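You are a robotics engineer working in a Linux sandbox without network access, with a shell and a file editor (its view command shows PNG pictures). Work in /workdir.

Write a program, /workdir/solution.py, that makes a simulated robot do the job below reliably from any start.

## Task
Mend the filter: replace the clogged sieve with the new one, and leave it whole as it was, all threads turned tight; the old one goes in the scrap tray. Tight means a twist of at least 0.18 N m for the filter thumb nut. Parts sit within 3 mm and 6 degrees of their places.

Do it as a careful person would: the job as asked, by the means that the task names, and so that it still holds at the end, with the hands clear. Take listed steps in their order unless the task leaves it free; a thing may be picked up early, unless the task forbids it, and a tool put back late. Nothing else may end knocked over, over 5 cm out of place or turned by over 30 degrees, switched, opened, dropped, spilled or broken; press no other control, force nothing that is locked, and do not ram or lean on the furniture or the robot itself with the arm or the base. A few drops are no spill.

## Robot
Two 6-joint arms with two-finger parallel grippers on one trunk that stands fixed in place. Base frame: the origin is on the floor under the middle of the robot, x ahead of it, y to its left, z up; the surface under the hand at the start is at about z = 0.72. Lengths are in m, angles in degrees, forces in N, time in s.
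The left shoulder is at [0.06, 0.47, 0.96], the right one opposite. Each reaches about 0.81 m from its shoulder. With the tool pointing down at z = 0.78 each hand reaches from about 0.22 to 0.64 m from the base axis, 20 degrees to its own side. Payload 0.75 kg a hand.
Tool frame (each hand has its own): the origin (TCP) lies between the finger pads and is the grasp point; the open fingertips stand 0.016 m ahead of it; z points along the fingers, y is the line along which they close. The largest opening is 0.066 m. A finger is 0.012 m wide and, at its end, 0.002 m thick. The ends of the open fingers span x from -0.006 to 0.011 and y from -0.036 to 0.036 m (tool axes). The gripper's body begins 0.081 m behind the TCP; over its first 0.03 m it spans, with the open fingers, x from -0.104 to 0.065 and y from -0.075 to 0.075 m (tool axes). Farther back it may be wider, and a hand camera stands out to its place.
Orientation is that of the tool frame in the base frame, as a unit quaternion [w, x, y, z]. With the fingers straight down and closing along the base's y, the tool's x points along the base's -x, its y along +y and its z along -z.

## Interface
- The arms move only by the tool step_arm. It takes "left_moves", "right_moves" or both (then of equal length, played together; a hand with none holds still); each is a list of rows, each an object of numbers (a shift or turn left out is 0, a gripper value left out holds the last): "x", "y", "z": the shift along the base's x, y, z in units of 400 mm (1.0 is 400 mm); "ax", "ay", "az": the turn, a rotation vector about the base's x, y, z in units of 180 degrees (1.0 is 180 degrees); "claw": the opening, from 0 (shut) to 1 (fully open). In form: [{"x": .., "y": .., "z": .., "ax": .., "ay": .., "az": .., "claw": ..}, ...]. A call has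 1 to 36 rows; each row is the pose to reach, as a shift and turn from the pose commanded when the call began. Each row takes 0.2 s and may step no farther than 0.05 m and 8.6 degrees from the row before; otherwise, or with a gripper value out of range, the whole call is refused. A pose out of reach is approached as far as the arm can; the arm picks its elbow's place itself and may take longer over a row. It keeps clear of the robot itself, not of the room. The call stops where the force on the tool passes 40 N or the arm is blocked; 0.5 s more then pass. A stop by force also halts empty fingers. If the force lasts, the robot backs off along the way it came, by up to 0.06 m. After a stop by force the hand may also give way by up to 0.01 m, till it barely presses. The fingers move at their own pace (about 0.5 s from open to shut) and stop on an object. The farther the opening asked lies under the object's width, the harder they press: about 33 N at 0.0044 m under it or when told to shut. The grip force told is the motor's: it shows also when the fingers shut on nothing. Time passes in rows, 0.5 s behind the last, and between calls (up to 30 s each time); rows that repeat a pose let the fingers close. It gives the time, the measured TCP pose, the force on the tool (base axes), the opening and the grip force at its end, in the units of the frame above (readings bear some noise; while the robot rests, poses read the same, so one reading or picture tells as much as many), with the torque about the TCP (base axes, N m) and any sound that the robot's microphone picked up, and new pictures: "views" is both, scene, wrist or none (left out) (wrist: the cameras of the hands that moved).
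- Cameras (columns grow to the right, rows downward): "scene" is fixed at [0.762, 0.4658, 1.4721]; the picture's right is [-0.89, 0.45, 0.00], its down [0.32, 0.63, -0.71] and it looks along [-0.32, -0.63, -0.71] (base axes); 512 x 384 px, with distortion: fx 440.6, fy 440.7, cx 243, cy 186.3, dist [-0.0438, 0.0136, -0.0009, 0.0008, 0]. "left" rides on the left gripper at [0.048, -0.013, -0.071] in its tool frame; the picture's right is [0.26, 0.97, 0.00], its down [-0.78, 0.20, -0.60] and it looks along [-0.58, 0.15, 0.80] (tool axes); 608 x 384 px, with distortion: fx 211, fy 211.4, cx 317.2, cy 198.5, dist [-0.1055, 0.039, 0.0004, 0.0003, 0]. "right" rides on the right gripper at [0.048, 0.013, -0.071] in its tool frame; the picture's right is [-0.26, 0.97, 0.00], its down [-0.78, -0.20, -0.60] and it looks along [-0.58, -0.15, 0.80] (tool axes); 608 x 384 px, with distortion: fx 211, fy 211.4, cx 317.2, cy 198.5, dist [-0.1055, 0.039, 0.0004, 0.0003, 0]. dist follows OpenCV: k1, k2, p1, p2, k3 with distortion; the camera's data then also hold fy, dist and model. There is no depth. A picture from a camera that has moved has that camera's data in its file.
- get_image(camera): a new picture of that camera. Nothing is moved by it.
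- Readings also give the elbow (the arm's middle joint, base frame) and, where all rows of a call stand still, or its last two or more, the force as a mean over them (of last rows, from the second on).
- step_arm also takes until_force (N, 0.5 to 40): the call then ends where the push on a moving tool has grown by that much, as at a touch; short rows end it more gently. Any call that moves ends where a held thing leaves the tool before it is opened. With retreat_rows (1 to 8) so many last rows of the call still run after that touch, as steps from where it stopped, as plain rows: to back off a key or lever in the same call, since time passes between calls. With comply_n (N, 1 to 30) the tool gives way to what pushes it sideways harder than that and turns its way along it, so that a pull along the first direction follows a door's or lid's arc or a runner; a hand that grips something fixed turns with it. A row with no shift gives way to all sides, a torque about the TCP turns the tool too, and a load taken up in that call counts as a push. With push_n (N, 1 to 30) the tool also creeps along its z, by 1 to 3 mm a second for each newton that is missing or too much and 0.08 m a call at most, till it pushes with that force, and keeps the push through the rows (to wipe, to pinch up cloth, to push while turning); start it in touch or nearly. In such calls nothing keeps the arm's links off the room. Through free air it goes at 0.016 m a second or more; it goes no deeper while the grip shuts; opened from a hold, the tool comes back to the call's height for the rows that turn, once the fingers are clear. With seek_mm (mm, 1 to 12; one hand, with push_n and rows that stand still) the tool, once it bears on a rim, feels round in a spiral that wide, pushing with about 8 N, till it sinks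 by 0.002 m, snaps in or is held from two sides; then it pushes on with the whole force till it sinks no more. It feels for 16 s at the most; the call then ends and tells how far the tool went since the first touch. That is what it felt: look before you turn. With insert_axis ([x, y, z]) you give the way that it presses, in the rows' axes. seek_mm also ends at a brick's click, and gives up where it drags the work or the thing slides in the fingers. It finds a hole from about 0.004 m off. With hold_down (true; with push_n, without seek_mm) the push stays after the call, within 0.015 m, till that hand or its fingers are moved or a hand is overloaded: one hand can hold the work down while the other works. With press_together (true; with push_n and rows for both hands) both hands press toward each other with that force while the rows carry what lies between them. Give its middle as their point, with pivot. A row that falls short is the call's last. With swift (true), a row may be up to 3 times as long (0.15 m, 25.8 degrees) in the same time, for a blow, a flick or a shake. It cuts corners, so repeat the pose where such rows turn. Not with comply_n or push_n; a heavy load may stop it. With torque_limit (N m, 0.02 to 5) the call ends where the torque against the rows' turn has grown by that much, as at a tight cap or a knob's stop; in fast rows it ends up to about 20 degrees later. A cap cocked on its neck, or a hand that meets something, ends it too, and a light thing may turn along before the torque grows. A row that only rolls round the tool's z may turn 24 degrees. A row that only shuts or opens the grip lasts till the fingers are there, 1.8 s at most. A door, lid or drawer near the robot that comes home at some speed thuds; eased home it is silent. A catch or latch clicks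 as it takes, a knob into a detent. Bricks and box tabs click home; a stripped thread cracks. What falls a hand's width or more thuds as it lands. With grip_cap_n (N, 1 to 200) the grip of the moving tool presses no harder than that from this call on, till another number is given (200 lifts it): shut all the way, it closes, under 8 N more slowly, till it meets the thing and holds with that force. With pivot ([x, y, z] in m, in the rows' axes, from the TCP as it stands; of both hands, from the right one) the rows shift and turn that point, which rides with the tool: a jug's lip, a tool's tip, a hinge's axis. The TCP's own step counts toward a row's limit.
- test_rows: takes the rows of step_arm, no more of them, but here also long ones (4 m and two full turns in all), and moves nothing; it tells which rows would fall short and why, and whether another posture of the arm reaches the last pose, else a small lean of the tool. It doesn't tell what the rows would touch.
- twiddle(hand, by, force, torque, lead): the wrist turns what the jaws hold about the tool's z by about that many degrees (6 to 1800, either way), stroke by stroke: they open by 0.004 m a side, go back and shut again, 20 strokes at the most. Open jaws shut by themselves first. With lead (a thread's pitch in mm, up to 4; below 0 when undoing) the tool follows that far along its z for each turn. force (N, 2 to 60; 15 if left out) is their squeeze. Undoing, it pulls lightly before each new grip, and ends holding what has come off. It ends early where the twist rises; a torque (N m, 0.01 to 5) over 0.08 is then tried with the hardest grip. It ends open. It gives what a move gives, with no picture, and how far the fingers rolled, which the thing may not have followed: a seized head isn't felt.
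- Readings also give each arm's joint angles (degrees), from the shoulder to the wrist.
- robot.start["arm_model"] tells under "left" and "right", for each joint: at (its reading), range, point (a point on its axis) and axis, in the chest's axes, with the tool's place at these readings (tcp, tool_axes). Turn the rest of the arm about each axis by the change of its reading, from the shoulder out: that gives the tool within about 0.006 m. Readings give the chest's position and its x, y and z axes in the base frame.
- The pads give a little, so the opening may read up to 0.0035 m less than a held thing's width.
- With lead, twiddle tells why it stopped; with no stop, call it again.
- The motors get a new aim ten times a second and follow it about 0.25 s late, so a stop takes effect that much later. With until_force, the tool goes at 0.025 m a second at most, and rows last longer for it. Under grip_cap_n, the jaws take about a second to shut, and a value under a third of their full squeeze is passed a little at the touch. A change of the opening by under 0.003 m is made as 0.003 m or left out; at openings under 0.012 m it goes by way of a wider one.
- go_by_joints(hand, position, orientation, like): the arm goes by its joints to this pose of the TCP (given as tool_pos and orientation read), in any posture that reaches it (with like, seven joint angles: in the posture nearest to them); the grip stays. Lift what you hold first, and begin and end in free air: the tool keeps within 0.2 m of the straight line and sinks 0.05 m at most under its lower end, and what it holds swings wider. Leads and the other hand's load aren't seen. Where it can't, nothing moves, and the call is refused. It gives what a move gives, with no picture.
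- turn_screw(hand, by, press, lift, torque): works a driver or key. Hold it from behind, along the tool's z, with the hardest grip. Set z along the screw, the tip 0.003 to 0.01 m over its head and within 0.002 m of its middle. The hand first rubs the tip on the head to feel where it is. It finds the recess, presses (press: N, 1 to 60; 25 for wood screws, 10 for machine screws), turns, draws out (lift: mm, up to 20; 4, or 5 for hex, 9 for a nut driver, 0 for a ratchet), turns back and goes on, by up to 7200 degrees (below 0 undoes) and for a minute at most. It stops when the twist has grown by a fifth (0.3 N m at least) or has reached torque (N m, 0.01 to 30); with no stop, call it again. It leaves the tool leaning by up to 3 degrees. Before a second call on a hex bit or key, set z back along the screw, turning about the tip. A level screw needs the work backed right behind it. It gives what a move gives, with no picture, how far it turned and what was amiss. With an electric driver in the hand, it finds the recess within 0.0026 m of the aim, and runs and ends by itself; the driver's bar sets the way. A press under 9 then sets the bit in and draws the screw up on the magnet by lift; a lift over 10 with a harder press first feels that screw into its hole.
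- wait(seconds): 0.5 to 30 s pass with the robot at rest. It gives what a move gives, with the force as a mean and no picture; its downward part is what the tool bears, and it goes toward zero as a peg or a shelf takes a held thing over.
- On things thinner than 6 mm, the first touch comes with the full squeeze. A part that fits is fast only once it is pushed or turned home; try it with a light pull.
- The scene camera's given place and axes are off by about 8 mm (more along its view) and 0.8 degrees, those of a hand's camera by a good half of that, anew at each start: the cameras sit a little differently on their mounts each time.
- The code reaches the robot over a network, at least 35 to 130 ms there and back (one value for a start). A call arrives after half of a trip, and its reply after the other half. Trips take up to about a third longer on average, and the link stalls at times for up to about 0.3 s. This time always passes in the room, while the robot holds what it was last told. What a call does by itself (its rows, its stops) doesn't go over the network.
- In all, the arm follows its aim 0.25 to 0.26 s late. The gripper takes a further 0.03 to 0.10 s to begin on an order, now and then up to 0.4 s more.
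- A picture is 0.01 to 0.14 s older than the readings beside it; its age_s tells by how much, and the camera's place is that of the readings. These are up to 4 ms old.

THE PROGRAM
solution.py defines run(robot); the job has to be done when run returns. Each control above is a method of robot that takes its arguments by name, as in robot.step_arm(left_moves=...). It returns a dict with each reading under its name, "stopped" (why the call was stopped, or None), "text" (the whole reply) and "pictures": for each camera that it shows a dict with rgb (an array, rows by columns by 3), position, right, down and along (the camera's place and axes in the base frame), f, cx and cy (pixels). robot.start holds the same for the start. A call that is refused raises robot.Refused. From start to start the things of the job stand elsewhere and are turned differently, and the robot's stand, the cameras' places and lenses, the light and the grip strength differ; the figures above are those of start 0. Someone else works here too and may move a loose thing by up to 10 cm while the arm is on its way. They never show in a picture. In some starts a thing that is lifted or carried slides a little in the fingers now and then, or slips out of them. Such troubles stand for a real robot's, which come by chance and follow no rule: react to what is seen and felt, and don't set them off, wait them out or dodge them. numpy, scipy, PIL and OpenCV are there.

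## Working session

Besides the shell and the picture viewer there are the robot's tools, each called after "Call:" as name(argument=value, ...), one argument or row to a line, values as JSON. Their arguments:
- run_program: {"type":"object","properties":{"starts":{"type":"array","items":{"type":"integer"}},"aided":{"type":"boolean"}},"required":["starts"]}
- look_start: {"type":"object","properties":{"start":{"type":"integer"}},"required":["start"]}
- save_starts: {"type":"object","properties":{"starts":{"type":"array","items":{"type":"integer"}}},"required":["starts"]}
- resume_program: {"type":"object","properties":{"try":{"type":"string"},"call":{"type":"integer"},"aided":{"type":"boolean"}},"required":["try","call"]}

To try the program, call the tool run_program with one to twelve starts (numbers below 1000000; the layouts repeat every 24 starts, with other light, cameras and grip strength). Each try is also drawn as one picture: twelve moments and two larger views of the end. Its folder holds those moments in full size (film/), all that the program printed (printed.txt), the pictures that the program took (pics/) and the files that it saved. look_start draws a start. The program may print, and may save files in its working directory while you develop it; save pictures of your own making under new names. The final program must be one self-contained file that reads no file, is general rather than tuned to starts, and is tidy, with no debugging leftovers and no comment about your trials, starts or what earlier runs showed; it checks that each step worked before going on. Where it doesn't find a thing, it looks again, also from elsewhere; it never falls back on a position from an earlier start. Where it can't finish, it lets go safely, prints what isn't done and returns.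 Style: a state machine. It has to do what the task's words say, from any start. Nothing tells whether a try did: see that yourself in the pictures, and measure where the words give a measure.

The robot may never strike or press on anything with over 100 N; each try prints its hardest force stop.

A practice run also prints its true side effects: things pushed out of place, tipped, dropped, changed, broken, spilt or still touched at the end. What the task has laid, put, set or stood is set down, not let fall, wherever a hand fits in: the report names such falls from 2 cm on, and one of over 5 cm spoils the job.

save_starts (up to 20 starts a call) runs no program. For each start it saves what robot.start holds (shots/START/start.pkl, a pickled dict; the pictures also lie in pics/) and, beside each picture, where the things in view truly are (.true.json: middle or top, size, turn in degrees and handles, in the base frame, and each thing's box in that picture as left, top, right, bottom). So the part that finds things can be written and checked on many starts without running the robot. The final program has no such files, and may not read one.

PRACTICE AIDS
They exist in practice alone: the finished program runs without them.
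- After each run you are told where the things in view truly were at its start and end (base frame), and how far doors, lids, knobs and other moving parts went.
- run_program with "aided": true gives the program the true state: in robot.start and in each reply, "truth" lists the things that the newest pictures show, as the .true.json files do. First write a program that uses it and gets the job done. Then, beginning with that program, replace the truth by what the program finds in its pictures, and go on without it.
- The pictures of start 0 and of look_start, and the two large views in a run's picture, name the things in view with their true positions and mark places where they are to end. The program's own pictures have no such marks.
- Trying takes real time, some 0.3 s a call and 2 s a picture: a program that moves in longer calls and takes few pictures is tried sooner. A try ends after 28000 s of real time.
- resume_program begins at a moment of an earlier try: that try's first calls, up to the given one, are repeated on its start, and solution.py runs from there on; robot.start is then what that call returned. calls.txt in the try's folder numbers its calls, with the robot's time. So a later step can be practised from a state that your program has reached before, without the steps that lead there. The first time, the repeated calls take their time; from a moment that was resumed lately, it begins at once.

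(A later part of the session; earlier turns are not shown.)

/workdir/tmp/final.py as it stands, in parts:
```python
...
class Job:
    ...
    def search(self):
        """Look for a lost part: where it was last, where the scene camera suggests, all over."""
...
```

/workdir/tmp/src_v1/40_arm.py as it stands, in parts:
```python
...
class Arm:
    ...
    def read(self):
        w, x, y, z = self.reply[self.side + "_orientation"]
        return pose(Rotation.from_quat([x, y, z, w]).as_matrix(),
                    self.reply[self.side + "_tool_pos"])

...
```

```bash
cd /workdir; cat src/40_arm.py; cat src/30_parts.py
```

```text
# --------------------------------------------------------------------------------------
# The arms: calibration against the pictures, and moves that allow for the joints' friction.
# --------------------------------------------------------------------------------------

FULL_OPENING = 0.066
SCATTER = np.array([0.1, 0.15, 0.2, 0.12, 0.12, 0.15])      # of each joint's move
STAND_FRONT, STAND_TOP = 0.224, 0.85                        # the hand is kept out of this room
HAND_POINTS = [(0, -0.045, -0.04), (0, 0.045, -0.04), (0.04, 0, -0.09), (-0.08, 0, -0.09)]
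SWAY = np.c_[np.zeros((6, 3)), circle(1.0, count=6), np.zeros(6)]   # a circle of the wrist


class Interrupted(Exception):
    """The robot ended a move early."""


class Arm:
    def __init__(self, robot, side):
        self.robot, self.side = robot, side
        self.shoulder = np.array([0.06, 0.47 if side == "left" else -0.47, 0.96])
        self.signs = np.array([-1, 1, 1, -1, 1, -1] if side == "left" else [1] * 6)
        self.note(robot.start)
        self.command, self.anchored = self.q, False
        self.droop = np.array([0.0, -1.2, -0.5, 0.0, 0.05, 0.0])
        self.friction = np.array([0.28, 0.77, 0.38, 0.17, 0.16, 0.33])
        self.drag = 3.0                 # the upward force that is read while sinking freely
        self.claw = FULL_OPENING
        self.mount = (inverse(forward(self.shoulder, self.q))
                      @ Shot(robot.start["pictures"][side]).camera)
        self.errors = np.zeros(15)      # joint zeros, shift of the base, twist of the camera

    # ---- readings

    def note(self, reply):
        """Take in a reply. The joints' readings are refined by the finer one of the TCP."""
        self.reply = reply
        q = np.delete(reply[self.side + "_joint angles"], 2) * self.signs
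        rates = jacobian(lambda joints: forward(self.shoulder, joints), q)[:3]
        self.q = q + np.linalg.pinv(rates) @ (reply[self.side + "_tool_pos"]
                                              - forward(self.shoulder, q)[:3, 3])

    @property
    def opening(self):
        return self.reply[self.side + "_opening"]

    @property
    def upthrust(self):
        return self.reply[self.side + "_contact_force"][2]

    @property
    def torque(self):
        """What the wrist has to overcome as it rolls clockwise."""
        return float(-self.tool[:3, 2] @ self.reply[self.side + "_moment"])

    @property
    def tool(self):
        return self.tool_at(self.q)

    def tool_at(self, q, errors=None):
        errors = self.errors if errors is None else errors
        return forward(self.shoulder + errors[6:9], q + errors[:6])

    def camera_at(self, q, errors=None):
        errors = self.errors if errors is None else errors
        return self.tool_at(q, errors) @ self.mount @ twist(errors[9:])

    def joints(self, tool):
        q = backward(self.shoulder + self.errors[6:9], tool) - self.errors[:6]
        q[5] = wrap(q[5])
        return q

    def distance(self, place):
        return float(np.linalg.norm(place[:2, 3] - self.shoulder[:2]))

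    def stretch(self, tool):
        """How far the wrist is from the shoulder."""
        return np.linalg.norm(apply(tool, (0, 0, -WRIST_TO_TCP)) - self.shoulder - self.errors[6:9])

    def reaches(self, tool, margin):
        if self.stretch(tool) > REACH + 0.003 - margin:
            return False
        q, spare = self.joints(tool), 500 * margin
        x, _, z = apply(forward(self.shoulder, q), HAND_POINTS).T
        return (np.maximum(x - STAND_FRONT, z - STAND_TOP).min() > margin - 0.004
                and q[1] < 69 - spare and q[2] < 152 - spare and abs(q[3]) < 82 - spare
                and 10 + spare < q[4] < 122 - spare and abs(q[5]) < 169 - spare)

    def near(self, tool, pivot=0.0):
        """The pose, leaned as far as it takes to reach it about a point ahead of the TCP."""
        point = apply(tool, (0, 0, pivot))
        axis = rot_z(heading(point - self.shoulder))[:, 1]
        for lean in np.arange(0, 60, 1.0):
            leaned = pose(from_vector(-lean * axis) @ tool[:3, :3], point) @ shift(z=-pivot)
            if self.stretch(leaned) < REACH - 0.002:
                break
        return leaned

    def viewpoint(self, point, distance, roll=0.0, lean=0.0):
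        """A pose in which the fingers point at a place."""
        tool = hand_pose(point, heading(point - self.shoulder), lean)
        return self.near(tool @ pose(rot_z(roll), (0, 0, -distance)), distance)

    def look(self):
        picture = self.robot.get_image(camera=self.side)["pictures"][self.side]
        shot = Shot(picture)
        shot.camera = self.camera_at(self.q)
        return shot

    def hide_fingers(self, shot):
        for side in (-1, 1):
            corners = [finger_corners(side, self.opening, back) for back in (0, 0.03, 0.06)]
            shot.hide(apply(self.tool, np.concatenate(corners)), 4)
        return shot

    # ---- moves

    def send(self, commands, **options):
        """One call of step_arm for each 36 joint commands."""
        for first in range(0, len(commands), 36):
            origin, rows = forward(self.shoulder, self.command), []
            for command in commands[first:first + 36]:
                goal = forward(self.shoulder, command)
                values = np.r_[(goal[:3, 3] - origin[:3, 3]) / 0.4,
                               to_vector(goal[:3, :3] @ origin[:3, :3].T) / 180,
                               np.clip(self.claw / FULL_OPENING, 0, 1)]
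                rows.append(dict(zip(("x", "y", "z", "ax", "ay", "az", "claw"), values.tolist())))
            self.note(self.robot.step_arm(**{self.side + "_moves": rows}, **options))
            self.command = np.array(command)
            if self.reply["stopped"] or "out of reach" in self.reply["text"]:
                self.command, self.anchored = self.q, False
                if self.reply["stopped"] or np.abs(self.q - command).max() > 4:
                    raise Interrupted(self.reply["stopped"] or "a pose was out of reach")

    def anchor(self):
        """Command the present pose outright, so that later rows start from a known one."""
        command = self.lead(self.q)
        goal = forward(self.shoulder, command)
        x, y, z, w = Rotation.from_matrix(goal[:3, :3]).as_quat().tolist()
        try:
            self.note(self.robot.go_by_joints(
                hand=self.side, position=goal[:3, 3].tolist(), orientation=[w, x, y, z],
                like=self.reply[self.side + "_joint angles"]))
        except self.robot.Refused:
            return
        self.command, self.anchored = command, not self.reply["stopped"]

    def lead(self, q, way=0.0):
        """The command that holds the joints at `q`, or brings them there going that way."""
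        wrist = forward(np.zeros(3), q) @ shift(z=-WRIST_TO_TCP)
        load = np.eye(6)[1] * (np.hypot(*wrist[:2, 3]) - 0.5)
        return q + self.droop - 2.4 * load + way * (self.friction + 1.1 * load)

    def drive(self, path, free=True, extra=0.0, rests=0):
        """Follow joint positions, each joint led by its friction. `extra` loads the last one."""
        if not self.anchored:
            self.anchor()
        position, way, commands, height = self.q, np.zeros(6), [], self.tool[2, 3]
        for goal in path:
            moves = np.abs(goal - position) > 0.04
            way = np.where(moves, np.sign(goal - position), way)
            position = np.where(moves, goal, position)
            commands.append(self.lead(position, way))
        commands[-1] = commands[-1] + extra
        self.send(self.smooth(commands) + commands[-1:] * rests)
        if free:
            rate = 0.12 if self.stretch(self.tool) < 0.56 else np.array([1, 1, 0, 1, 0, 1]) * 0.08
            surprise = rate * np.clip(np.where(way != 0, position - self.q, 0), -0.6, 0.6)
            self.droop += surprise
            self.friction = np.clip(self.friction + way * surprise, 0.08, 1.4)
            if self.tool[2, 3] < height - 0.01:
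                self.drag += 0.3 * (self.upthrust - self.drag)

    def smooth(self, commands):
        """Split steps that would be too long for a row."""
        result, last = [], self.command
        for command in commands:
            step = untwist(inverse(forward(self.shoulder, last)) @ forward(self.shoulder, command))
            only_rolls = np.abs(command - last)[:5].max() < 1e-9
            turn = max(np.linalg.norm(step[3:]), abs(command[5] - last[5]))
            count = int(np.ceil(max(np.linalg.norm(step[:3]) / 0.04,
                                    turn / (22 if only_rolls else 7.5), 1)))
            result += [last + (command - last) * (k + 1) / count for k in range(count)]
            last = command
        return result

    def line(self, start, end, pace):
        """Joint positions that take the TCP along a straight line."""
        a, b = self.tool_at(start), self.tool_at(end)
        count = int(np.ceil(max(np.linalg.norm(a[:3, 3] - b[:3, 3]) / pace,
                                np.abs(end - start).max() / 7, 1)))
        path = []
        for share in np.arange(1, count + 1) / count:
            q = start + share * (end - start)
            tool = pose(self.tool_at(q)[:3, :3], a[:3, 3] + share * (b[:3, 3] - a[:3, 3]))
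            path.append(self.joints(tool))
            path[-1][5] = q[5] + wrap(path[-1][5] - q[5])
        return path

    def move(self, *goals, pace=0.025, **options):
        path, last = [], self.q
        for goal in goals:
            path += self.line(last, self.joints(goal), pace)
            last = path[-1]
        self.drive(path, **options)

    def settle(self, goal, level=0.0006, height=0.001, turn=1.0, point=np.zeros(3), tries=10):
        """Creep up on a pose, each time with the joints that promise the least error."""
        scale = 1 / np.array([level, level, height, turn, turn, turn])
        subsets = np.array(list(itertools.product((False, True), repeat=6))[1:])
        for attempt in range(tries + 1):
            tool = self.tool
            error = scale * np.r_[apply(goal, point) - apply(tool, point),
                                  to_vector(goal[:3, :3] @ tool[:3, :3].T)]
            worst = max(np.hypot(*error[:2]), abs(error[2]), np.hypot(*error[3:5]), abs(error[5]))
            if worst < 1 or attempt == tries:
                return worst
            rates = scale[:, None] * jacobian(self.tool_at, self.q, point)
            choices = []
            for subset in subsets:
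                step = np.zeros(6)
                step[subset] = np.linalg.lstsq(rates[:, subset], error, rcond=None)[0]
                scatter = ((rates * SCATTER)[:, subset] ** 2).sum()
                cost = ((error - rates @ step) ** 2).sum() + 0.15 * scatter
                choices.append((cost + 0.05 * (step ** 2).sum(), step))
            self.drive([self.q + min(choices, key=lambda choice: choice[0])[1]])

    def sink(self, goal, sway=0.0, step=0.001, push=1.0):
        """Go down to a pose in short steps while the wrist circles by `sway` degrees.
        Returns False as soon as its lag and the force on it tell that it is held up."""
        path = self.line(self.q, self.joints(goal), step)
        way = np.clip((path[-1] - self.q) / 0.4, -1, 1) * (1, 1, 1, not sway, not sway, 1)
        for q in path:
            command = self.lead(q, way)
            self.send(list(command + sway * SWAY) + [command] if sway else [command])
            self.log(q)  # DEV
            lag = self.tool[2, 3] - self.tool_at(q)[2, 3]
            if lag / 0.004 + (self.upthrust - self.drag) / 6 > push:
                return False
        return True

    def log(self, q):  # DEV
        d = untwist(self.tool @ shift(z=0.04))[:3] - untwist(self.tool_at(q) @ shift(z=0.04))[:3]  # DEV
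        print("     sink z%.1f" % ((self.tool[2, 3] - BOARD_TOP) * 1e3), (rot_z(-q[0]) @ d * 1e3).round(1), self.reply[self.side + "_contact_force"])  # DEV

    def roll(self, angle, aim=None):
        """Turn the wrist to this reading while the arm rests where it is, or aims at a pose."""
        command = self.lead(self.q if aim is None else np.r_[self.joints(aim)[:5], self.q[5]])
        self.send(self.smooth([command, np.r_[command[:5], angle]]))

    def roll_on(self, step):
        """Turn the wrist a step farther and let it rest; returns the torque."""
        self.send([self.command + np.eye(6)[5] * step] * 3)
        return self.torque

    def grip(self, opening):
        """Set the fingers while the arm pushes on nothing."""
        self.claw = opening
        self.send(self.smooth([self.lead(self.q)] * 3))

    def clamp(self, force):
        """Shut the fingers with this force and wait for them; returns the opening."""
        self.claw = 0.0
        for _ in range(5):
            before = self.opening
            self.send([self.command] * 3, grip_cap_n=float(force))
            pressing = self.reply[self.side + "_grip_force"] > min(0.6 * force, 20)
            if pressing and (force > 30 or abs(self.opening - before) < 0.001):
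                break
        return self.opening

    # ---- calibration

    def calibrate(self, sightings, mounts, housing, leeway):
        """Find the arm's errors and the housing's pose that explain the pictures best.

        sightings: (joints, the housing's pose in the camera's frame, information)
        mounts: (the tool's pose in the camera's frame, information)
        leeway: how far the housing may be from where it is believed to be
        """
        likely = np.r_[3, 1.0, 1.0, 4, 4, 4, 0.006, 0.006, 0.004, [0.006] * 3, [0.6] * 3]
        floor = np.diag([0.0003] * 3 + [0.1] * 3) ** 2

        def whiten(information):
            covariance = 4 * np.linalg.inv(information + np.diag([1e3] * 3 + [1e-3] * 3)) + floor
            return np.linalg.cholesky(np.linalg.inv(covariance)).T

        def unpack(x):
            offset = leeway * x[15:]
            return x[:15] * likely, housing @ pose(rot_z(500 * offset[2]), (*offset[:2], 0))

        def residuals(x):
            errors, place = unpack(x)
            misses = [inverse(self.camera_at(q, errors) @ seen) @ place for q, seen, _ in sightings]
            misses += [inverse(self.mount @ twist(errors[9:]) @ seen) for seen, _ in mounts]
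            return np.concatenate([x] + [w @ untwist(miss) for w, miss in zip(weights, misses)])

        weights = [whiten(entry[-1]) for entry in sightings + mounts]
        self.errors, place = unpack(least_squares(
            residuals, np.r_[self.errors / likely, 0, 0, 0], loss="soft_l1", f_scale=2,
            max_nfev=40).x)
        return place


# --------------------------------------------------------------------------------------
# The things. Each has its origin in the middle of its foot.
# --------------------------------------------------------------------------------------

BOARD_TOP, TABLE_TOP = 0.728, 0.72
STUD_X, STUD_TOP, CUP_TOP = 0.06, 0.105, 0.045
TIP = 0.016                                 # the fingertips stand this far ahead of the TCP


@dataclass
class Block:
    """An upright box with round corners: the room that a thing takes."""
    half_x: float
    half_y: float
    radius: float
    bottom: float
    top: float
    x: float = 0.0

    def level_gap(self, xy):
        over = np.abs(xy - (self.x, 0)) - (self.half_x - self.radius, self.half_y - self.radius)
        return (np.linalg.norm(np.maximum(over, 0), axis=-1)
                + np.minimum(over.max(-1), 0) - self.radius)

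    def gap(self, points):
        level = self.level_gap(points[..., :2])
        height = np.maximum(points[..., 2] - self.top, self.bottom - points[..., 2])
        return np.where((level > 0) & (height > 0), np.hypot(level, height),
                        np.maximum(level, height))

    def points(self):
        """Points on its top and down its sides."""
        xy = np.stack(np.meshgrid(*(np.linspace(-half, half, int(half / 0.005) + 2)
                                    for half in (self.half_x, self.half_y))), -1).reshape(-1, 2)
        gaps = self.level_gap(xy + (self.x, 0))
        edge = np.r_[xy[np.abs(gaps) < 1e-6], oblong(self.half_x, self.half_y, self.radius)]
        layers = [(xy[gaps < -1e-6], self.top)]
        layers += [(edge, z) for z in np.arange(self.top, self.bottom, -0.015)]
        return np.concatenate([np.c_[xy, np.full(len(xy), z)] for xy, z in layers]) + (self.x, 0, 0)


def drum(radius, bottom, top, x=0.0):
    return Block(radius, radius, radius, bottom, top, x)


def rim(radius, height, far=None, near=None, opaque=False):
    return Prism(circle(radius, count=24), height - 1e-4, height, far, near, opaque=opaque)


def moved(model, x=0.0, y=0.0, z=0.0):
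    return [Prism(s.outline + (x, y), s.bottom + z, s.top + z, s.far, s.near, s.foot, s.side,
                  s.opaque, s.step) for s in model]


@dataclass(eq=False)
class Kind:
    model: list             # its edges
    holes: list             # more edges, which show while nothing passes through it
    bulk: list              # the room that it takes
    colour: str
    patch: float            # the height at which its colour fills its outline
    width: float = 0.0      # between the fingers
    tips: float = 0.0       # the height of the fingertips when it is held
    force: float = 33.0     # of the grip
    gates: tuple = ()       # heights over the board at which its foot enters something
    seat: float = 0.0       # the height of its foot over the board when it is fitted

    @property
    def round(self):
        return self.bulk[0].half_x == self.bulk[0].half_y

    @property
    def opening(self):
        return self.width + 0.018


def sieve(colour):
    return Kind([Prism(circle(0.0197), 0.003, 0.0228, far=OCHRE, foot=OCHRE, side=OCHRE),
                 Prism(circle(0.0058, count=16), 0.023, 0.0515, far=OCHRE, side=OCHRE)],
                [rim(0.0179, 0.0226, DARK, DARK, opaque=True)],
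                [drum(0.02, 0, 0.023), drum(0.006, 0, 0.054)], colour, 0.018,
                width=0.012, tips=0.031, gates=(CUP_TOP,), seat=0.016)


OLD_SIEVE, NEW_SIEVE = sieve("brown"), sieve("yellow")
RING = Kind([Prism(circle(0.0234), 0.006, 0.0149, far=BLUE, foot=BLUE, side=BLUE)],
            [rim(0.0065, 0.016, YELLOW, YELLOW)], [drum(0.0235, 0, 0.016)], "blue", 0.014,
            width=0.047, tips=0.009, force=20, gates=(0.070, CUP_TOP), seat=0.039)
DOME = Kind([Prism(circle(0.0281, count=24), 0, 0.056, foot=LIGHT, opaque=False, step=0.01),
             Prism(circle(0.011), 0.06, 0.074, far=SHADE, foot=CREAM, side=CREAM)],
            [rim(0.0284, 0.056, GLASS, GLASS, opaque=True)],
            [drum(0.0285, 0, 0.06), drum(0.011, 0, 0.076)], "glass", 0.04,
            width=0.022, tips=0.063, gates=(0.055, CUP_TOP), seat=0.016)
BAR = Kind([Prism(oblong(0.0748, 0.0158, 0.010), 0.0016, 0.0112, far=DARK, foot=DARK)],
           [rim(0.0122, 0.0107, near=LIGHT), rim(0.0122, 0.0013, far=LIGHT)],
           [Block(0.075, 0.016, 0.01, 0, 0.012)], "black", 0.01,
           width=0.032, tips=0.003, gates=(STUD_TOP, 0.092), seat=0.076)
NUT = Kind([Prism(circle(0.0135), 0.005, 0.0142, far=RED, foot=RED, side=RED)],
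           [rim(0.0041, 0.0152, CYAN, CYAN)], [drum(0.014, 0, 0.015)], "red", 0.012,
           width=0.027, tips=0.004, gates=(STUD_TOP,), seat=0.088)
FLATS, FACET = 0.0255, 45                   # the nut is an octagon, this wide across its flats
PITCH, THREAD = 0.00125, 0.0075             # it leaves its thread this far over its seat
TRAY = Kind([Prism(oblong(0.0645, 0.0545, 0.012), 0.02, 0.025, far=RED, near=RED, opaque=False)],
            [], [Block(0.065, 0.055, 0.012, 0, 0.025)], "red", 0.022)
TRAY_FLOOR = 0.004
BOARD = Block(0.29, 0.16, 0.001, -0.008, 0)

PLATE = [Prism(oblong(0.0849, 0.0449, 0.002, 2), 0, 0.014, far=DARK)]
STUDS = [Prism(circle(0.004, x, 12), 0.014, STUD_TOP) for x in (-STUD_X, STUD_X)]
CUP = [Prism(circle(0.0297), 0.014, 0.016, far=DARK, near=DARK),
       Prism(circle(0.025), 0.016, CUP_TOP, foot=LIGHT), rim(0.02115, CUP_TOP, DARK, DARK, True)]
HOUSING_BULK = [Block(0.085, 0.045, 0.002, 0, 0.014), Block(0.036, 0.068, 0.002, 0, 0.014),
                drum(0.0255, 0, CUP_TOP), drum(0.004, 0, STUD_TOP, -STUD_X),
                drum(0.004, 0, STUD_TOP, STUD_X)]
UNDER_BAR = [Prism(circle(0.0285), 0.016, 0.070), Prism(circle(0.0109), 0.076, 0.090, far=LIGHT)]


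def spot_filter(shot, middle, half):
    """Likely poses of the whole filter: two red nuts on a black bar with a white knob."""
    plan, yaws, scores = Plan(middle, half, 0.003), np.arange(0, 180, 5), []
    maps = {name: cv2.GaussianBlur(plan.paint([shot], BOARD_TOP + 0.093, name)[0], (0, 0), 1.3)
            for name in ("red", "black", "white")}
    marks = [("red", -0.06), ("black", -0.03), ("white", 0.0), ("black", 0.03), ("red", 0.06)]
    for yaw in yaws:
        along = rot_z(yaw)[:2, :1] / plan.cell
        scores.append(np.prod([0.1 + cv2.warpAffine(maps[name], np.c_[np.eye(2), -x * along],
                                                    maps[name].shape) for name, x in marks], 0))
    return plan.peaks(scores, yaws, BOARD_TOP, 3, 0.04)


def spot_board(shots, housing):
    """The white board under the housing; its y points away from the robot."""
    plan, yaws = Plan(housing[:3, 3], 0.48, 0.005), np.arange(-180, 0, 1.5)
    white = plan.paint(shots, BOARD_TOP - 0.002, "white")[0]
    table = plan.paint(shots, BOARD_TOP - 0.002, "table")[0]
    scores = plan.match(white - table, table - 0.5 * white, BOARD, 0.014, yaws)
    for yaw, score in zip(yaws, scores):
        score[BOARD.level_gap((housing[:2, 3] - plan.xy) @ rot_z(yaw)[:2, :2]) > -0.03] = -9
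    return plan.peaks(scores, yaws, BOARD_TOP, 1)[0]


def spot(shots, kind, middle, half, allowed):
    """Likely poses of a thing that stands on the board, where `allowed` admits them."""
    plan = Plan(middle, half, min(kind.bulk[0].half_y / 8, 0.004))
    colour, shown = plan.paint(shots, BOARD_TOP + kind.patch, kind.colour)
    yaws = [0] if kind.round else np.arange(0, 180, 5)
    scores = plan.match(np.where(shown, 1.6 * colour, 0.4), shown * -0.8 * colour + 0.4,
                        kind.bulk[0], 0.6 * kind.bulk[0].half_y, yaws)
    return plan.peaks(np.where(allowed(plan.xy), scores, -9), yaws, BOARD_TOP, 3)


def finger_corners(side, opening, back):
    """The four corners of a finger's cross-section at a distance `back` from its tip."""
    inner = opening / 2
    return np.array([(x, side * y, TIP - back)
                     for x in (-0.0014 - 0.365 * back, 0.0081 + 0.213 * back)
                     for y in (inner, inner + 0.0028 + 0.413 * back)])


def hand_gap(points, opening):
    """The least distance of points, given in the tool's frame, from fingers, camera and body."""
    x, y, back = points[:, 0], np.abs(points[:, 1]), TIP - points[:, 2]
    aside = y - opening / 2
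    solids = [(-back, back - 0.1, x - 0.0081 - 0.213 * back, -0.0014 - 0.365 * back - x,
               -aside, 0.92 * (aside - 0.0028 - 0.413 * back)),
              (0.07 - back, back - 0.15, np.abs(x - 0.05) - 0.03, y - 0.04),
              (0.097 - back, back - 0.15, x - 0.065, -0.104 - x, y - 0.075),
              (0.127 - back, back - 0.3, np.abs(x) - 0.104, y - 0.107)]
    return min(np.max(solid, 0).min() for solid in solids)


def finger_edges(opening):
    lines = []
    for side in (-1, 1):
        tip, low, high = (finger_corners(side, opening, back) for back in (0, 0.002, 0.03))
        lines += [Line(tip[0] + (0.0015, 0, 0), tip[2] - (0.0025, 0, 0), UP, DARK, 6),
                  Line(low[0], high[0] + (0, side * 0.0031, 0), (-1, 0, 0), DARK, 12),
                  Line(low[3], high[3], (1, side, 0), DARK, 12)]
    return lines
```

```bash
cd /workdir; ls runs | tail -14; cat dev/rg.sh; cat dev/devjob.py | head -80
```

```text
046_start40
046_start41
047_start26
047_start27
047_start28
047_start30
047_start32
047_start33
047_start34
047_start35
047_start36
047_start39
047_start40
047_start41
#!/bin/bash
# rg.sh run from to [grep -v pattern] [width]
awk -v a=$2 -v b=$3 '{ if ($1=="==") n=$2; else if ($1 ~ /^[0-9]+$/) n=$1; if (n>=a && n<=b) print }' /workdir/runs/$1/log.txt | grep -v "${4:-track\|sink\|choose}" | sed 's/q0.00 n0//; s/[][,()]/ /g; s/thumb //; s/-0\.0 /0 /g; s/ 0\.0 / 0 /g' | tr -s ' ' | cut -c1-${5:-130}
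import core,pickle,io,time,copy
from core import *
from harness import *
KINDS={n:k for n,k in vars(core).items() if isinstance(k,Kind)}
class P(pickle.Pickler):
    def persistent_id(s,o):
        if isinstance(o,Logged): return 'robot'
        if isinstance(o,Kind): return [n for n,k in KINDS.items() if k is o][0]
        if isinstance(o,dict) and 'pictures' in o: return ('reply',{k:v for k,v in o.items() if k not in('pictures','truth','arm_model')})
class DevJob(Job):
    stop_at=None
    def checkpoint(s,state):
        r=s.robot;name=state.__name__
        print('== %d t%.0f %s %s [%.0fs]'%(r.n,r.lastreply.get('time_s',0),name,(s.part.name+' %+.2f'%s.part.x) if s.part else '',time.process_time()),flush=True)
        if name!='choose':
            os.makedirs('cp',exist_ok=True)
            with open('cp/%04d_%s.pkl'%(r.n,name),'wb') as f: P(f).dump(({k:(v.__name__ if callable(v) and k!='robot' else v) for k,v in s.__dict__.items() if k!='troubles'},name))
    def say(s,text,fit=None,ref=None):
        a=s.arm;o=a.reply;t=''
        if fit is not None:
            d=untwist(inverse(ref)@fit.pose);t='q%.2f n%d [%.1f %.1f %.1f | %.1f %.1f %.1f]'%(fit.quality,fit.count,*(d[:3]*1e3),*d[3:])
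        tr=''
        if s.part is not None and s.scene.housing is not None:
            c=s.robot.tr(s.part.name)
            if c: tr=str(min(c,key=lambda e:np.hypot(*(np.array(e[0][:2])-a.tool[:2,3])))).replace(' ','')
        print('  ',s.robot.n,a.side[0],text,t,'o%.1f'%(a.opening*1e3),'F',str(o[a.side+'_contact_force']).replace(' ',''),'Mz',o[a.side+'_moment'][2],tr)
        if fit is not None and fit.count: s.robot.note('fit',dict(text=text,n=s.robot.n,pose=fit.pose,ref=ref,part=s.part.name if s.part else None,camera=a.camera_at(a.q),tool=a.tool,q=a.q,side=a.side,housing=s.scene.housing,opening=a.opening,quality=fit.quality,model=s.scene.housing_model() if text in('track','sight') else None))
def load_cp(path,robot):
    class U(pickle.Unpickler):
        def persistent_load(s,p): return robot if p=='robot' else p[1] if isinstance(p,tuple) else KINDS[p]
    return U(open(path,'rb')).load()
def start(robot,cp=None,cls=DevJob,state=None):
    robot=Logged(robot,int(os.path.basename(cp)[:4]) if cp else 0)
    import sys
    real=sys.stdout;sys.stdout=open('log.txt','w')
    try:
        if cp:
            d,name=load_cp('/workdir/runs/'+cp,robot);job=cls.__new__(cls)
            if not isinstance(d,dict): d=d.__dict__
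            job.__dict__.update(dict(dict(surveyed=True,failures=0),**d));job.troubles=Setback,Interrupted,robot.Refused,ValueError;job.scene.__dict__.setdefault('snags',[])
            if 'onward' in d: job.onward=getattr(job,d['onward'] if isinstance(d['onward'],str) else d['onward'].__name__)
        else: job,name=cls(robot),'choose'
        job.run(getattr(job,state or name))
    except Exception as e:
        import traceback;traceback.print_exc(file=sys.stdout);print('CRASH',repr(e))
    finally:
        robot.save();sys.stdout.close();sys.stdout=real
        L=open('log.txt').read().splitlines()
        for l in [l for l in L if not l.startswith(('==','  ','SITS','RECOVER','STOPPED'))][-3:]+[l for l in L if l.startswith('==')][-1:]: print(l[:100])
```

```bash
cd /workdir; dev/rg.sh 047_start33 215 275 'track\|sink\|choose' 125; echo; dev/rg.sh 047_start41 935 975 'track\|sink\|choose' 125
```

```text
 218 r nut 1.4 q0.82 n66 0.6 0.2 2.9 | 0 0.0 0 o40.0 F 2.6 1.9 1.3 Mz 0.12 0.477 0.001 0.825 -89.0 0 
 230 r grasped 1.8 askew 0 -0.3 0.3 -0.2 | 0.4 -1.0 0 o25.6 F 8.5 8.2 3.2 Mz 0.07 0.477 0.001 0.825 -89.0 0 
 231 r step 111 high 1.1 aim -0.6 exc -0.2 rise 2.55 o26.2 F 5.3 5.5 1.3 Mz -0.14 0.477 0.001 0.825 -37.0 0 
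 232 r step 59 high 1.4 aim -1.5 exc -0.1 rise 2.73 o26.2 F -10.3 -11.1 -1.4 Mz -0.14 0.477 0.001 0.825 16.0 0 
 233 r step 7 high 0.5 aim -1.8 exc 0 rise 2.91 o25.6 F 11.2 13.2 5.0 Mz -0.12 0.477 0.001 0.825 68.0 0 
 234 r step -45 high 0 aim -1.9 exc -0.1 rise 3.09 o26.2 F -6.0 -8.3 -0.5 Mz -0.15 0.477 0.001 0.826 119.0 0 
 235 r step -98 high -0.5 aim -1.5 exc 0.2 rise 3.27 o26.6 F 8.5 10.1 1.6 Mz -0.11 0.477 0.001 0.826 173.0 0 
 236 r step -150 high -0.8 aim -1.1 exc -0.1 rise 3.46 o25.9 F 8.4 7.9 1.3 Mz -0.12 0.477 0.001 0.826 -134.0 0 
 236 r rolled -0.8 0.6 0.6 | -0.6 -1.1 0.1 o25.9 F 8.4 7.9 1.3 Mz -0.12 0.477 0.001 0.826 -134.0 0 
 240 r nut 3.5 q0.86 n66 0.1 0.1 0.5 | 0 -0.1 0 o40.0 F -3.9 -4.9 -0.9 Mz 0.11 0.477 0.001 0.826 -134.0 0 
 243 r grasped 1.0 askew 0 -1.5 -0.2 2.1 | 0.3 -1.3 0 o25.9 F 3.7 4.1 -0.6 Mz 0.03 0.477 0.001 0.826 -134.0 0 
 244 r step 111 high -1.7 aim 1.0 exc 0.5 rise 3.64 o26.9 F -7.1 -6.8 0 Mz -0.13 0.477 0.001 0.826 -82.0 0 
 245 r step 59 high -0.5 aim 1.3 exc 0.2 rise 3.82 o26.6 F -6.0 -8.2 -4.0 Mz -0.2 0.476 0.001 0.827 -28.0 0 
 246 r step 7 high 0.4 aim 1.1 exc 0 rise 4.00 o25.6 F -15.0 -15.2 -3.0 Mz -0.15 0.477 0.001 0.826 23.0 0 
 247 r step -45 high 0.4 aim 0.8 exc -0.1 rise 4.18 o26.2 F -13.7 -14.5 -4.7 Mz -0.14 0.477 0.001 0.827 74.0 0 
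 248 r step -98 high -0.2 aim 1.0 exc 0.2 rise 4.36 o26.6 F 1.3 2.1 -0.5 Mz -0.14 0.477 0.001 0.827 128.0 0 
 249 r step -150 high -0.1 aim 1.0 exc -0.1 rise 4.55 o25.9 F -0.3 0.6 -0.3 Mz -0.14 0.477 0.001 0.827 -179.0 0 
 249 r rolled -0.5 -0.2 0 | -0.7 -1.0 0.1 o25.9 F -0.3 0.6 -0.3 Mz -0.14 0.477 0.001 0.827 -179.0 0 
 252 r nut 4.5 q0.87 n66 0 -0.1 -0.4 | 0 0 0 o40.0 F -5.2 -6.2 -0.7 Mz 0.11 0.477 0.001 0.827 -179.0 0 
 258 r grasped 1.0 askew 0 2.2 0.1 -1.8 | 0 -0.6 0 o25.6 F -3.9 -4.2 -0.1 Mz 0.05 0.477 0.001 0.827 -179.0 0 
 259 r step 111 high 3.8 aim -2.3 exc -0.5 rise 4.73 o25.9 F -16.9 -18.8 -1.5 Mz -0.17 0.477 0.001 0.827 -129.0 0 
 260 r step 59 high -0.8 aim -1.8 exc -2.9 rise 4.91 o23.4 F -6.9 -5.8 3.8 Mz -0.23 0.477 0.002 0.827 -124.0 1 
STOPPED 261 stopped in row 4 right hand : the held thing left the tool; the commanded pose is now the measured one
Setback: stopped in row 4 right hand : the held thing left the tool; the commanded pose is now the measured one
== 261 t377 recover nut +0.06 11s 
RECOVER nut 0 0.4554 0.0026 0.8405 
== 264 t380 unscrew nut +0.06 11s 
 266 r nut 4.9 q0.92 n66 0.1 0.1 0.4 | 0 0 0 o39.4 F 5.3 7.2 2.8 Mz 0.12 0.477 0.002 0.827 -132.0 0 
 272 r nut 4.9 q0.91 n66 0.2 0.4 1.6 | 0 0 0 o39.4 F 9.6 10.7 -1.3 Mz -0.03 0.477 0.002 0.827 -132.0 0 

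 937 r grasped 0.9 askew 0 -1.3 -0.1 2.8 | 0.1 -1.1 0.1 o25.6 F 9.8 9.1 5.6 Mz 0.05 0.496 -0.024 0.828 143.0 0 
 938 r step -112 high -2.4 aim 1.4 exc 0.4 rise 4.17 o26.8 F 1.7 2.0 -2.1 Mz 0.11 0.496 -0.024 0.828 91.0 0 
 939 r step -60 high -1.8 aim 2.5 exc 0.5 rise 3.98 o26.8 F -13.1 -12.2 -4.6 Mz 0.15 0.496 -0.024 0.827 37.0 0 
 940 r step -8 high -1.2 aim 3.2 exc -0.1 rise 3.80 o25.6 F 6.7 5.8 -1.0 Mz 0.12 0.496 -0.024 0.827 -14.0 0 
 941 r step 45 high 0.2 aim 3.0 exc 0.2 rise 3.62 o26.4 F 2.9 2.2 -1.1 Mz 0.09 0.496 -0.024 0.827 -66.0 0 
 942 r step 98 high 0.3 aim 2.9 exc 0 rise 3.44 o26.4 F 11.0 10.0 1.0 Mz 0.14 0.496 -0.024 0.827 -120.0 0 
 943 r step 150 high 0.5 aim 2.6 exc 0 rise 3.25 o26.0 F -7.4 -7.0 -2.3 Mz 0.09 0.496 -0.024 0.827 -172.0 0 
 943 r rolled -0.5 -0.3 -0.6 | 0.9 -0.9 -0.3 o26.0 F -7.4 -7.0 -2.3 Mz 0.09 0.496 -0.024 0.827 -172.0 0 
 946 r nut 3.3 q0.93 n66 0.1 0 0.7 | -0.1 0 0 o40.0 F 3.1 3.7 -0.6 Mz -0.12 0.496 -0.024 0.827 -173.0 0 
 950 r grasped 0.7 askew 0 1.8 -0.3 -5.9 | 0 -1.0 0.3 o25.2 F 7.2 7.4 0.1 Mz -0.04 0.496 -0.024 0.827 -173.0 0 
 953 r nut 3.3 q0.91 n66 0.1 0.2 0.7 | -0.1 0 0 o40.4 F -12.3 -11.0 -2.0 Mz -0.08 0.496 -0.024 0.827 -173.0 0 
 961 r grasped 0.9 askew 0 1.9 -0.4 -3.5 | 0.1 -0.5 0 o25.6 F 5.6 6.5 -0.1 Mz 0 0.496 -0.024 0.827 -173.0 0 
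 962 r step -153 high 4.0 aim -2.4 exc -0.4 rise 3.22 o25.6 F 11.7 10.8 4.0 Mz 0.13 0.496 -0.024 0.827 177.0 0 
 963 r step -141 high 4.0 aim -4.8 exc -0.6 rise 3.18 o25.6 F 12.7 11.7 3.4 Mz 0.11 0.496 -0.024 0.827 167.0 0 
 964 r step -129 high 3.9 aim -7.1 exc -0.7 rise 3.14 o25.6 F 4.9 4.1 3.9 Mz 0.12 0.496 -0.024 0.827 157.0 0 
 965 r step -118 high 3.6 aim -9.3 exc -0.4 rise 3.10 o26.0 F 10.0 8.0 7.3 Mz 0.15 0.496 -0.024 0.826 147.0 0 
 966 r step -106 high 3.5 aim -10.0 exc 0 rise 3.05 o26.4 F -5.1 -6.6 4.9 Mz 0.15 0.496 -0.024 0.826 137.0 0 
STOPPED 967 stopped in row 2 right hand : the held thing left the tool; the commanded pose is now the measured one
Setback: stopped in row 2 right hand : the held thing left the tool; the commanded pose is now the measured one
== 967 t1253 recover nut +0.06 23s 
RECOVER nut 0 0.5122 -0.0425 0.844 
== 970 t1257 screw_on nut +0.06 23s 
 972 r nut 3.1 q0.90 n66 0.2 -0.1 1.1 | 0 0 0 o41.6 F 17.8 16.6 -0.1 Mz -0.1 0.496 -0.024 0.827 -169.0 0 
```

```bash
cd /workdir; cat > /tmp/gs.py <<'E'
import re,glob,numpy as np
R=[]
for f in sorted(glob.glob('runs/047_*/log.txt')):
    L=open(f).read().splitlines();rows=[]
    for i,l in enumerate(L):
        m=re.search(r'grasped ([\d.]+) askew (\d+) q\S+ n0 \[(\S+) (\S+) (\S+) ',l)
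        if m:
            nxt=L[i+1]
            if ' step ' in nxt:
                ex=[]
                for k in L[i+1:i+30]:
                    mm=re.search(r'high (\S+) aim (\S+) exc (\S+)',k)
                    if not mm: break
                    ex.append([float(x) for x in mm.groups()])
                ex=np.array(ex)
                rows.append([float(x) for x in m.groups()]+[ex[:,2].min(),ex[:,1].min(),ex[:,0].max()])
    a=np.array(rows);R+=rows
    print(f[5:16],len(a),'x>1.5:',(a[:,2]>1.5).sum(),'x>1:',(a[:,2]>1).sum(),'z<-3',(a[:,4]<-3).sum(),'z>3',(a[:,4]>3).sum(),'minexc',a[:,5].min(),'aim',a[:,6].min())
a=np.array(R)
np.set_printoptions(suppress=True,linewidth=150)
print(a[a[:,2]>1.2])
print(a[a[:,5]<-0.9])
E
python /tmp/gs.py
```

```text
047_start26 16 x>1.5: 1 x>1: 3 z<-3 0 z>3 0 minexc -0.8 aim -6.2
047_start27 31 x>1.5: 2 x>1: 3 z<-3 0 z>3 1 minexc -0.8 aim -10.0
047_start28 31 x>1.5: 0 x>1: 1 z<-3 0 z>3 0 minexc -0.7 aim -10.0
047_start30 31 x>1.5: 1 x>1: 5 z<-3 0 z>3 1 minexc -0.8 aim -10.0
047_start32 31 x>1.5: 3 x>1: 6 z<-3 2 z>3 0 minexc -0.8 aim -10.0
047_start33 32 x>1.5: 4 x>1: 11 z<-3 0 z>3 1 minexc -2.9 aim -10.0
047_start34 31 x>1.5: 2 x>1: 3 z<-3 1 z>3 1 minexc -0.7 aim -10.0
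047_start35 31 x>1.5: 0 x>1: 4 z<-3 1 z>3 2 minexc -0.8 aim -10.0
047_start36 31 x>1.5: 2 x>1: 5 z<-3 1 z>3 2 minexc -1.0 aim -10.0
047_start39 31 x>1.5: 2 x>1: 5 z<-3 1 z>3 0 minexc -2.7 aim -10.0
047_start40 31 x>1.5: 0 x>1: 3 z<-3 2 z>3 0 minexc -1.0 aim -10.0
047_start41 32 x>1.5: 3 x>1: 9 z<-3 2 z>3 3 minexc -2.5 aim -10.0
[[  1.    0.    1.8   0.3  -1.9  -0.1  -5.2   1.8]
 [  0.6   0.    1.6   0.1   0.8  -0.2   0.5  -0.6]
 [  0.5   0.    2.3   0.   -0.8  -0.2  -1.6   0.9]
 [  0.3   0.    1.3   0.2  -2.2  -0.2 -10.    4.5]
 [  0.5   0.    1.4  -0.4  -1.9  -0.1 -10.    2.1]
 [  1.7   0.    1.5   0.1  -2.1  -0.4  -4.9   2.3]
 [  1.4   0.    2.1  -0.3  -2.5  -0.5 -10.    2.9]
 [  0.6   0.    1.7  -0.3  -2.4  -0.2  -7.1   2.2]
 [  0.9   0.    1.3   0.2  -2.4  -0.2  -7.6   2.2]
 [  1.    0.    2.6   0.   -2.1  -0.2  -8.    2.6]
 [  1.3   0.    2.4   0.3  -2.6  -0.2 -10.    2.7]
 [  0.8   0.    1.4   0.1   0.3  -0.1   0.3  -0.5]
 [  0.7   0.    1.7  -0.3  -0.1   0.   -0.1   0.2]
 [  0.9   0.    1.5  -0.2   0.6  -0.1   0.5  -0.7]
 [  0.9   0.    1.8  -0.5  -0.9  -0.2  -2.3   2. ]
 [  1.    0.    2.2   0.1  -1.8  -2.9  -2.3   3.8]
 [  0.6   0.    2.   -0.4   0.3   0.  -10.    2.4]
 [  0.5   0.    1.5  -0.4  -0.7   0.   -1.9   0.6]
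 [  0.6   0.    1.4  -0.6  -2.8  -0.3  -7.    3.6]
 [  0.7   0.    1.6  -0.   -2.2  -0.1  -6.3   2.3]
 [  0.4   0.    1.3  -0.1   2.3  -0.1   1.5  -0.6]
 [  1.    0.    1.9  -0.3  -3.1  -0.2 -10.    3.2]
 [  0.6   0.    1.4  -0.   -3.   -0.1  -7.3   3.1]
 [  1.    0.    2.    0.4   0.2  -0.1   0.2   0.2]
 [  0.8   0.    2.1   0.4  -3.7  -0.1  -8.5   3.5]
 [  1.7   0.    1.3   0.3  -1.9  -0.2  -5.7   2. ]
 [  0.3   0.    1.5  -0.2  -0.4   0.   -0.8   0.6]
 [  1.1   0.    1.5   0.8  -2.   -0.1  -5.3   2. ]
 [  0.7   0.    2.1  -0.1  -1.4   0.   -4.3   1.5]
 [  0.9   0.    2.3   0.3  -0.2   0.   -0.7   0.7]
 [  1.8   0.    1.5   0.4  -2.9  -0.2 -10.    2.9]
 [  0.7   0.    1.7  -0.1  -1.5   0.   -3.2   1.3]
 [  0.7   0.    1.3  -0.3  -3.9  -0.2  -5.8   3.1]
 [  0.8   0.    1.6  -0.1  -1.8  -0.   -5.5   1.6]
 [  0.9   0.    1.9  -0.4  -3.5  -0.7 -10.    4. ]
 [  1.    0.    1.4  -0.7  -1.   -2.5  -4.2   1.6]]
[[ 1.   0.   2.2  0.1 -1.8 -2.9 -2.3  3.8]
 [ 1.2  0.   0.8  0.5  0.7 -1.   0.6  0.3]
 [ 0.7  0.   0.9  0.3 -3.1 -2.7 -8.2  3.2]
 [ 0.7  0.   0.2  0.2 -0.5 -1.  -2.6  1. ]
 [ 1.   0.   1.4 -0.7 -1.  -2.5 -4.2  1.6]]
```

```bash
cd /workdir; grep -n -B6 -A5 'exc -2\.[0-9]' runs/047_start39/log.txt runs/047_start41/log.txt | grep -v track | sed 's/runs.047_start//; s/.log.txt//; s/q0.00 n0//; s/[][,()]/ /g' | tr -s ' ' | cut -c1-135
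```

```text
39-744- 954 l nut -0.1 q0.82 n66 -0.1 -0.3 0.6 | 0.0 -0.1 -0.0 o40.5 F 0.7 -0.8 -0.8 Mz -0.12 0.449 0.071 0.823 -124.0 0 
39-745- 958 l grasped 0.7 askew 0 0.9 0.3 -3.1 | 0.1 1.6 -0.0 o25.6 F 11.2 -11.4 0.0 Mz 0.08 0.449 0.071 0.823 -124.0 0 
39-746- 959 l step -153 high 3.2 aim -1.9 exc 0.1 rise -0.09 o25.6 F 6.8 -8.4 1.1 Mz 0.12 0.449 0.071 0.823 -135.0 0 
39-747- 960 l step -142 high 3.1 aim -3.8 exc 0.0 rise -0.13 o25.6 F 8.2 -8.9 4.2 Mz 0.16 0.449 0.071 0.823 -146.0 0 
39-748- 961 l step -130 high 3.1 aim -5.6 exc 0.1 rise -0.17 o25.7 F 6.7 -10.0 3.3 Mz 0.19 0.449 0.071 0.823 -155.0 0 
39-749- 962 l step -118 high 2.9 aim -7.4 exc -0.3 rise -0.21 o25.4 F 2.4 -3.2 2.2 Mz 0.14 0.449 0.071 0.823 -156.0 0 
39:750: 963 l step -107 high 1.4 aim -8.2 exc -2.7 rise -0.25 o23.0 F -1.0 -1.8 1.8 Mz 0.01 0.449 0.071 0.823 -156.0 0 
39-751-== 965 t1255 choose thumb nut -0.06 23s 
39-752-== 965 t1255 tighten thumb nut -0.06 23s 
39-754- 967 l nut -0.3 q0.88 n66 -0.3 -0.2 1.2 | 0.0 -0.0 0.0 o40.0 F -12.7 12.6 -1.0 Mz -0.11 0.449 0.071 0.823 -156.0 0 
39-755- 977 l idle 0.10 o40.0 F 7.1 -7.5 -0.9 Mz 0.12 0.449 0.071 0.823 -156.0 0 
--
41-790- 1133 r nut -0.2 q0.84 n65 0.5 -0.1 1.9 | -0.1 0.0 0.0 o40.0 F 9.8 9.7 -0.2 Mz -0.06 0.497 -0.024 0.823 -36.0 0 
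41-791- 1137 r grasped 1.0 askew 0 1.4 -0.7 -1.0 | -0.3 1.6 0.3 o25.6 F 12.4 12.2 1.3 Mz -0.12 0.497 -0.024 0.823 -36.0 0 
41-792- 1138 r step -152 high 1.2 aim -0.7 exc -0.4 rise -0.26 o25.6 F 5.4 5.1 1.5 Mz 0.11 0.497 -0.024 0.823 -47.0 0 
41-793- 1139 r step -140 high 1.5 aim -1.6 exc -0.2 rise -0.30 o26.0 F 9.1 8.9 3.1 Mz 0.22 0.497 -0.024 0.823 -57.0 0 
41-794- 1140 r step -129 high 1.6 aim -2.6 exc 0.0 rise -0.34 o26.4 F -2.8 -3.8 0.9 Mz 0.24 0.497 -0.024 0.823 -64.0 0 
41-795- 1141 r step -117 high 1.4 aim -3.4 exc -0.1 rise -0.38 o26.4 F 9.3 8.7 2.4 Mz 0.08 0.497 -0.024 0.823 -65.0 0 
41:796: 1142 r step -105 high 1.2 aim -4.2 exc -2.5 rise -0.42 o24.0 F 7.9 5.1 2.5 Mz 0.06 0.497 -0.024 0.823 -65.0 0 
41-797-== 1144 t1434 choose thumb nut +0.06 24s 
41-798-== 1144 t1434 tighten thumb nut +0.06 24s 
41-800- 1146 r nut -0.4 q0.90 n66 0.1 -0.1 1.5 | 0.0 0.0 0.0 o40.0 F 4.3 4.8 -2.4 Mz -0.11 0.497 -0.024 0.823 -65.0 0 
41-801- 1157 r idle 0.10 o40.0 F -2.7 -2.7 -0.9 Mz 0.09 0.497 -0.024 0.823 -65.0 0 
```

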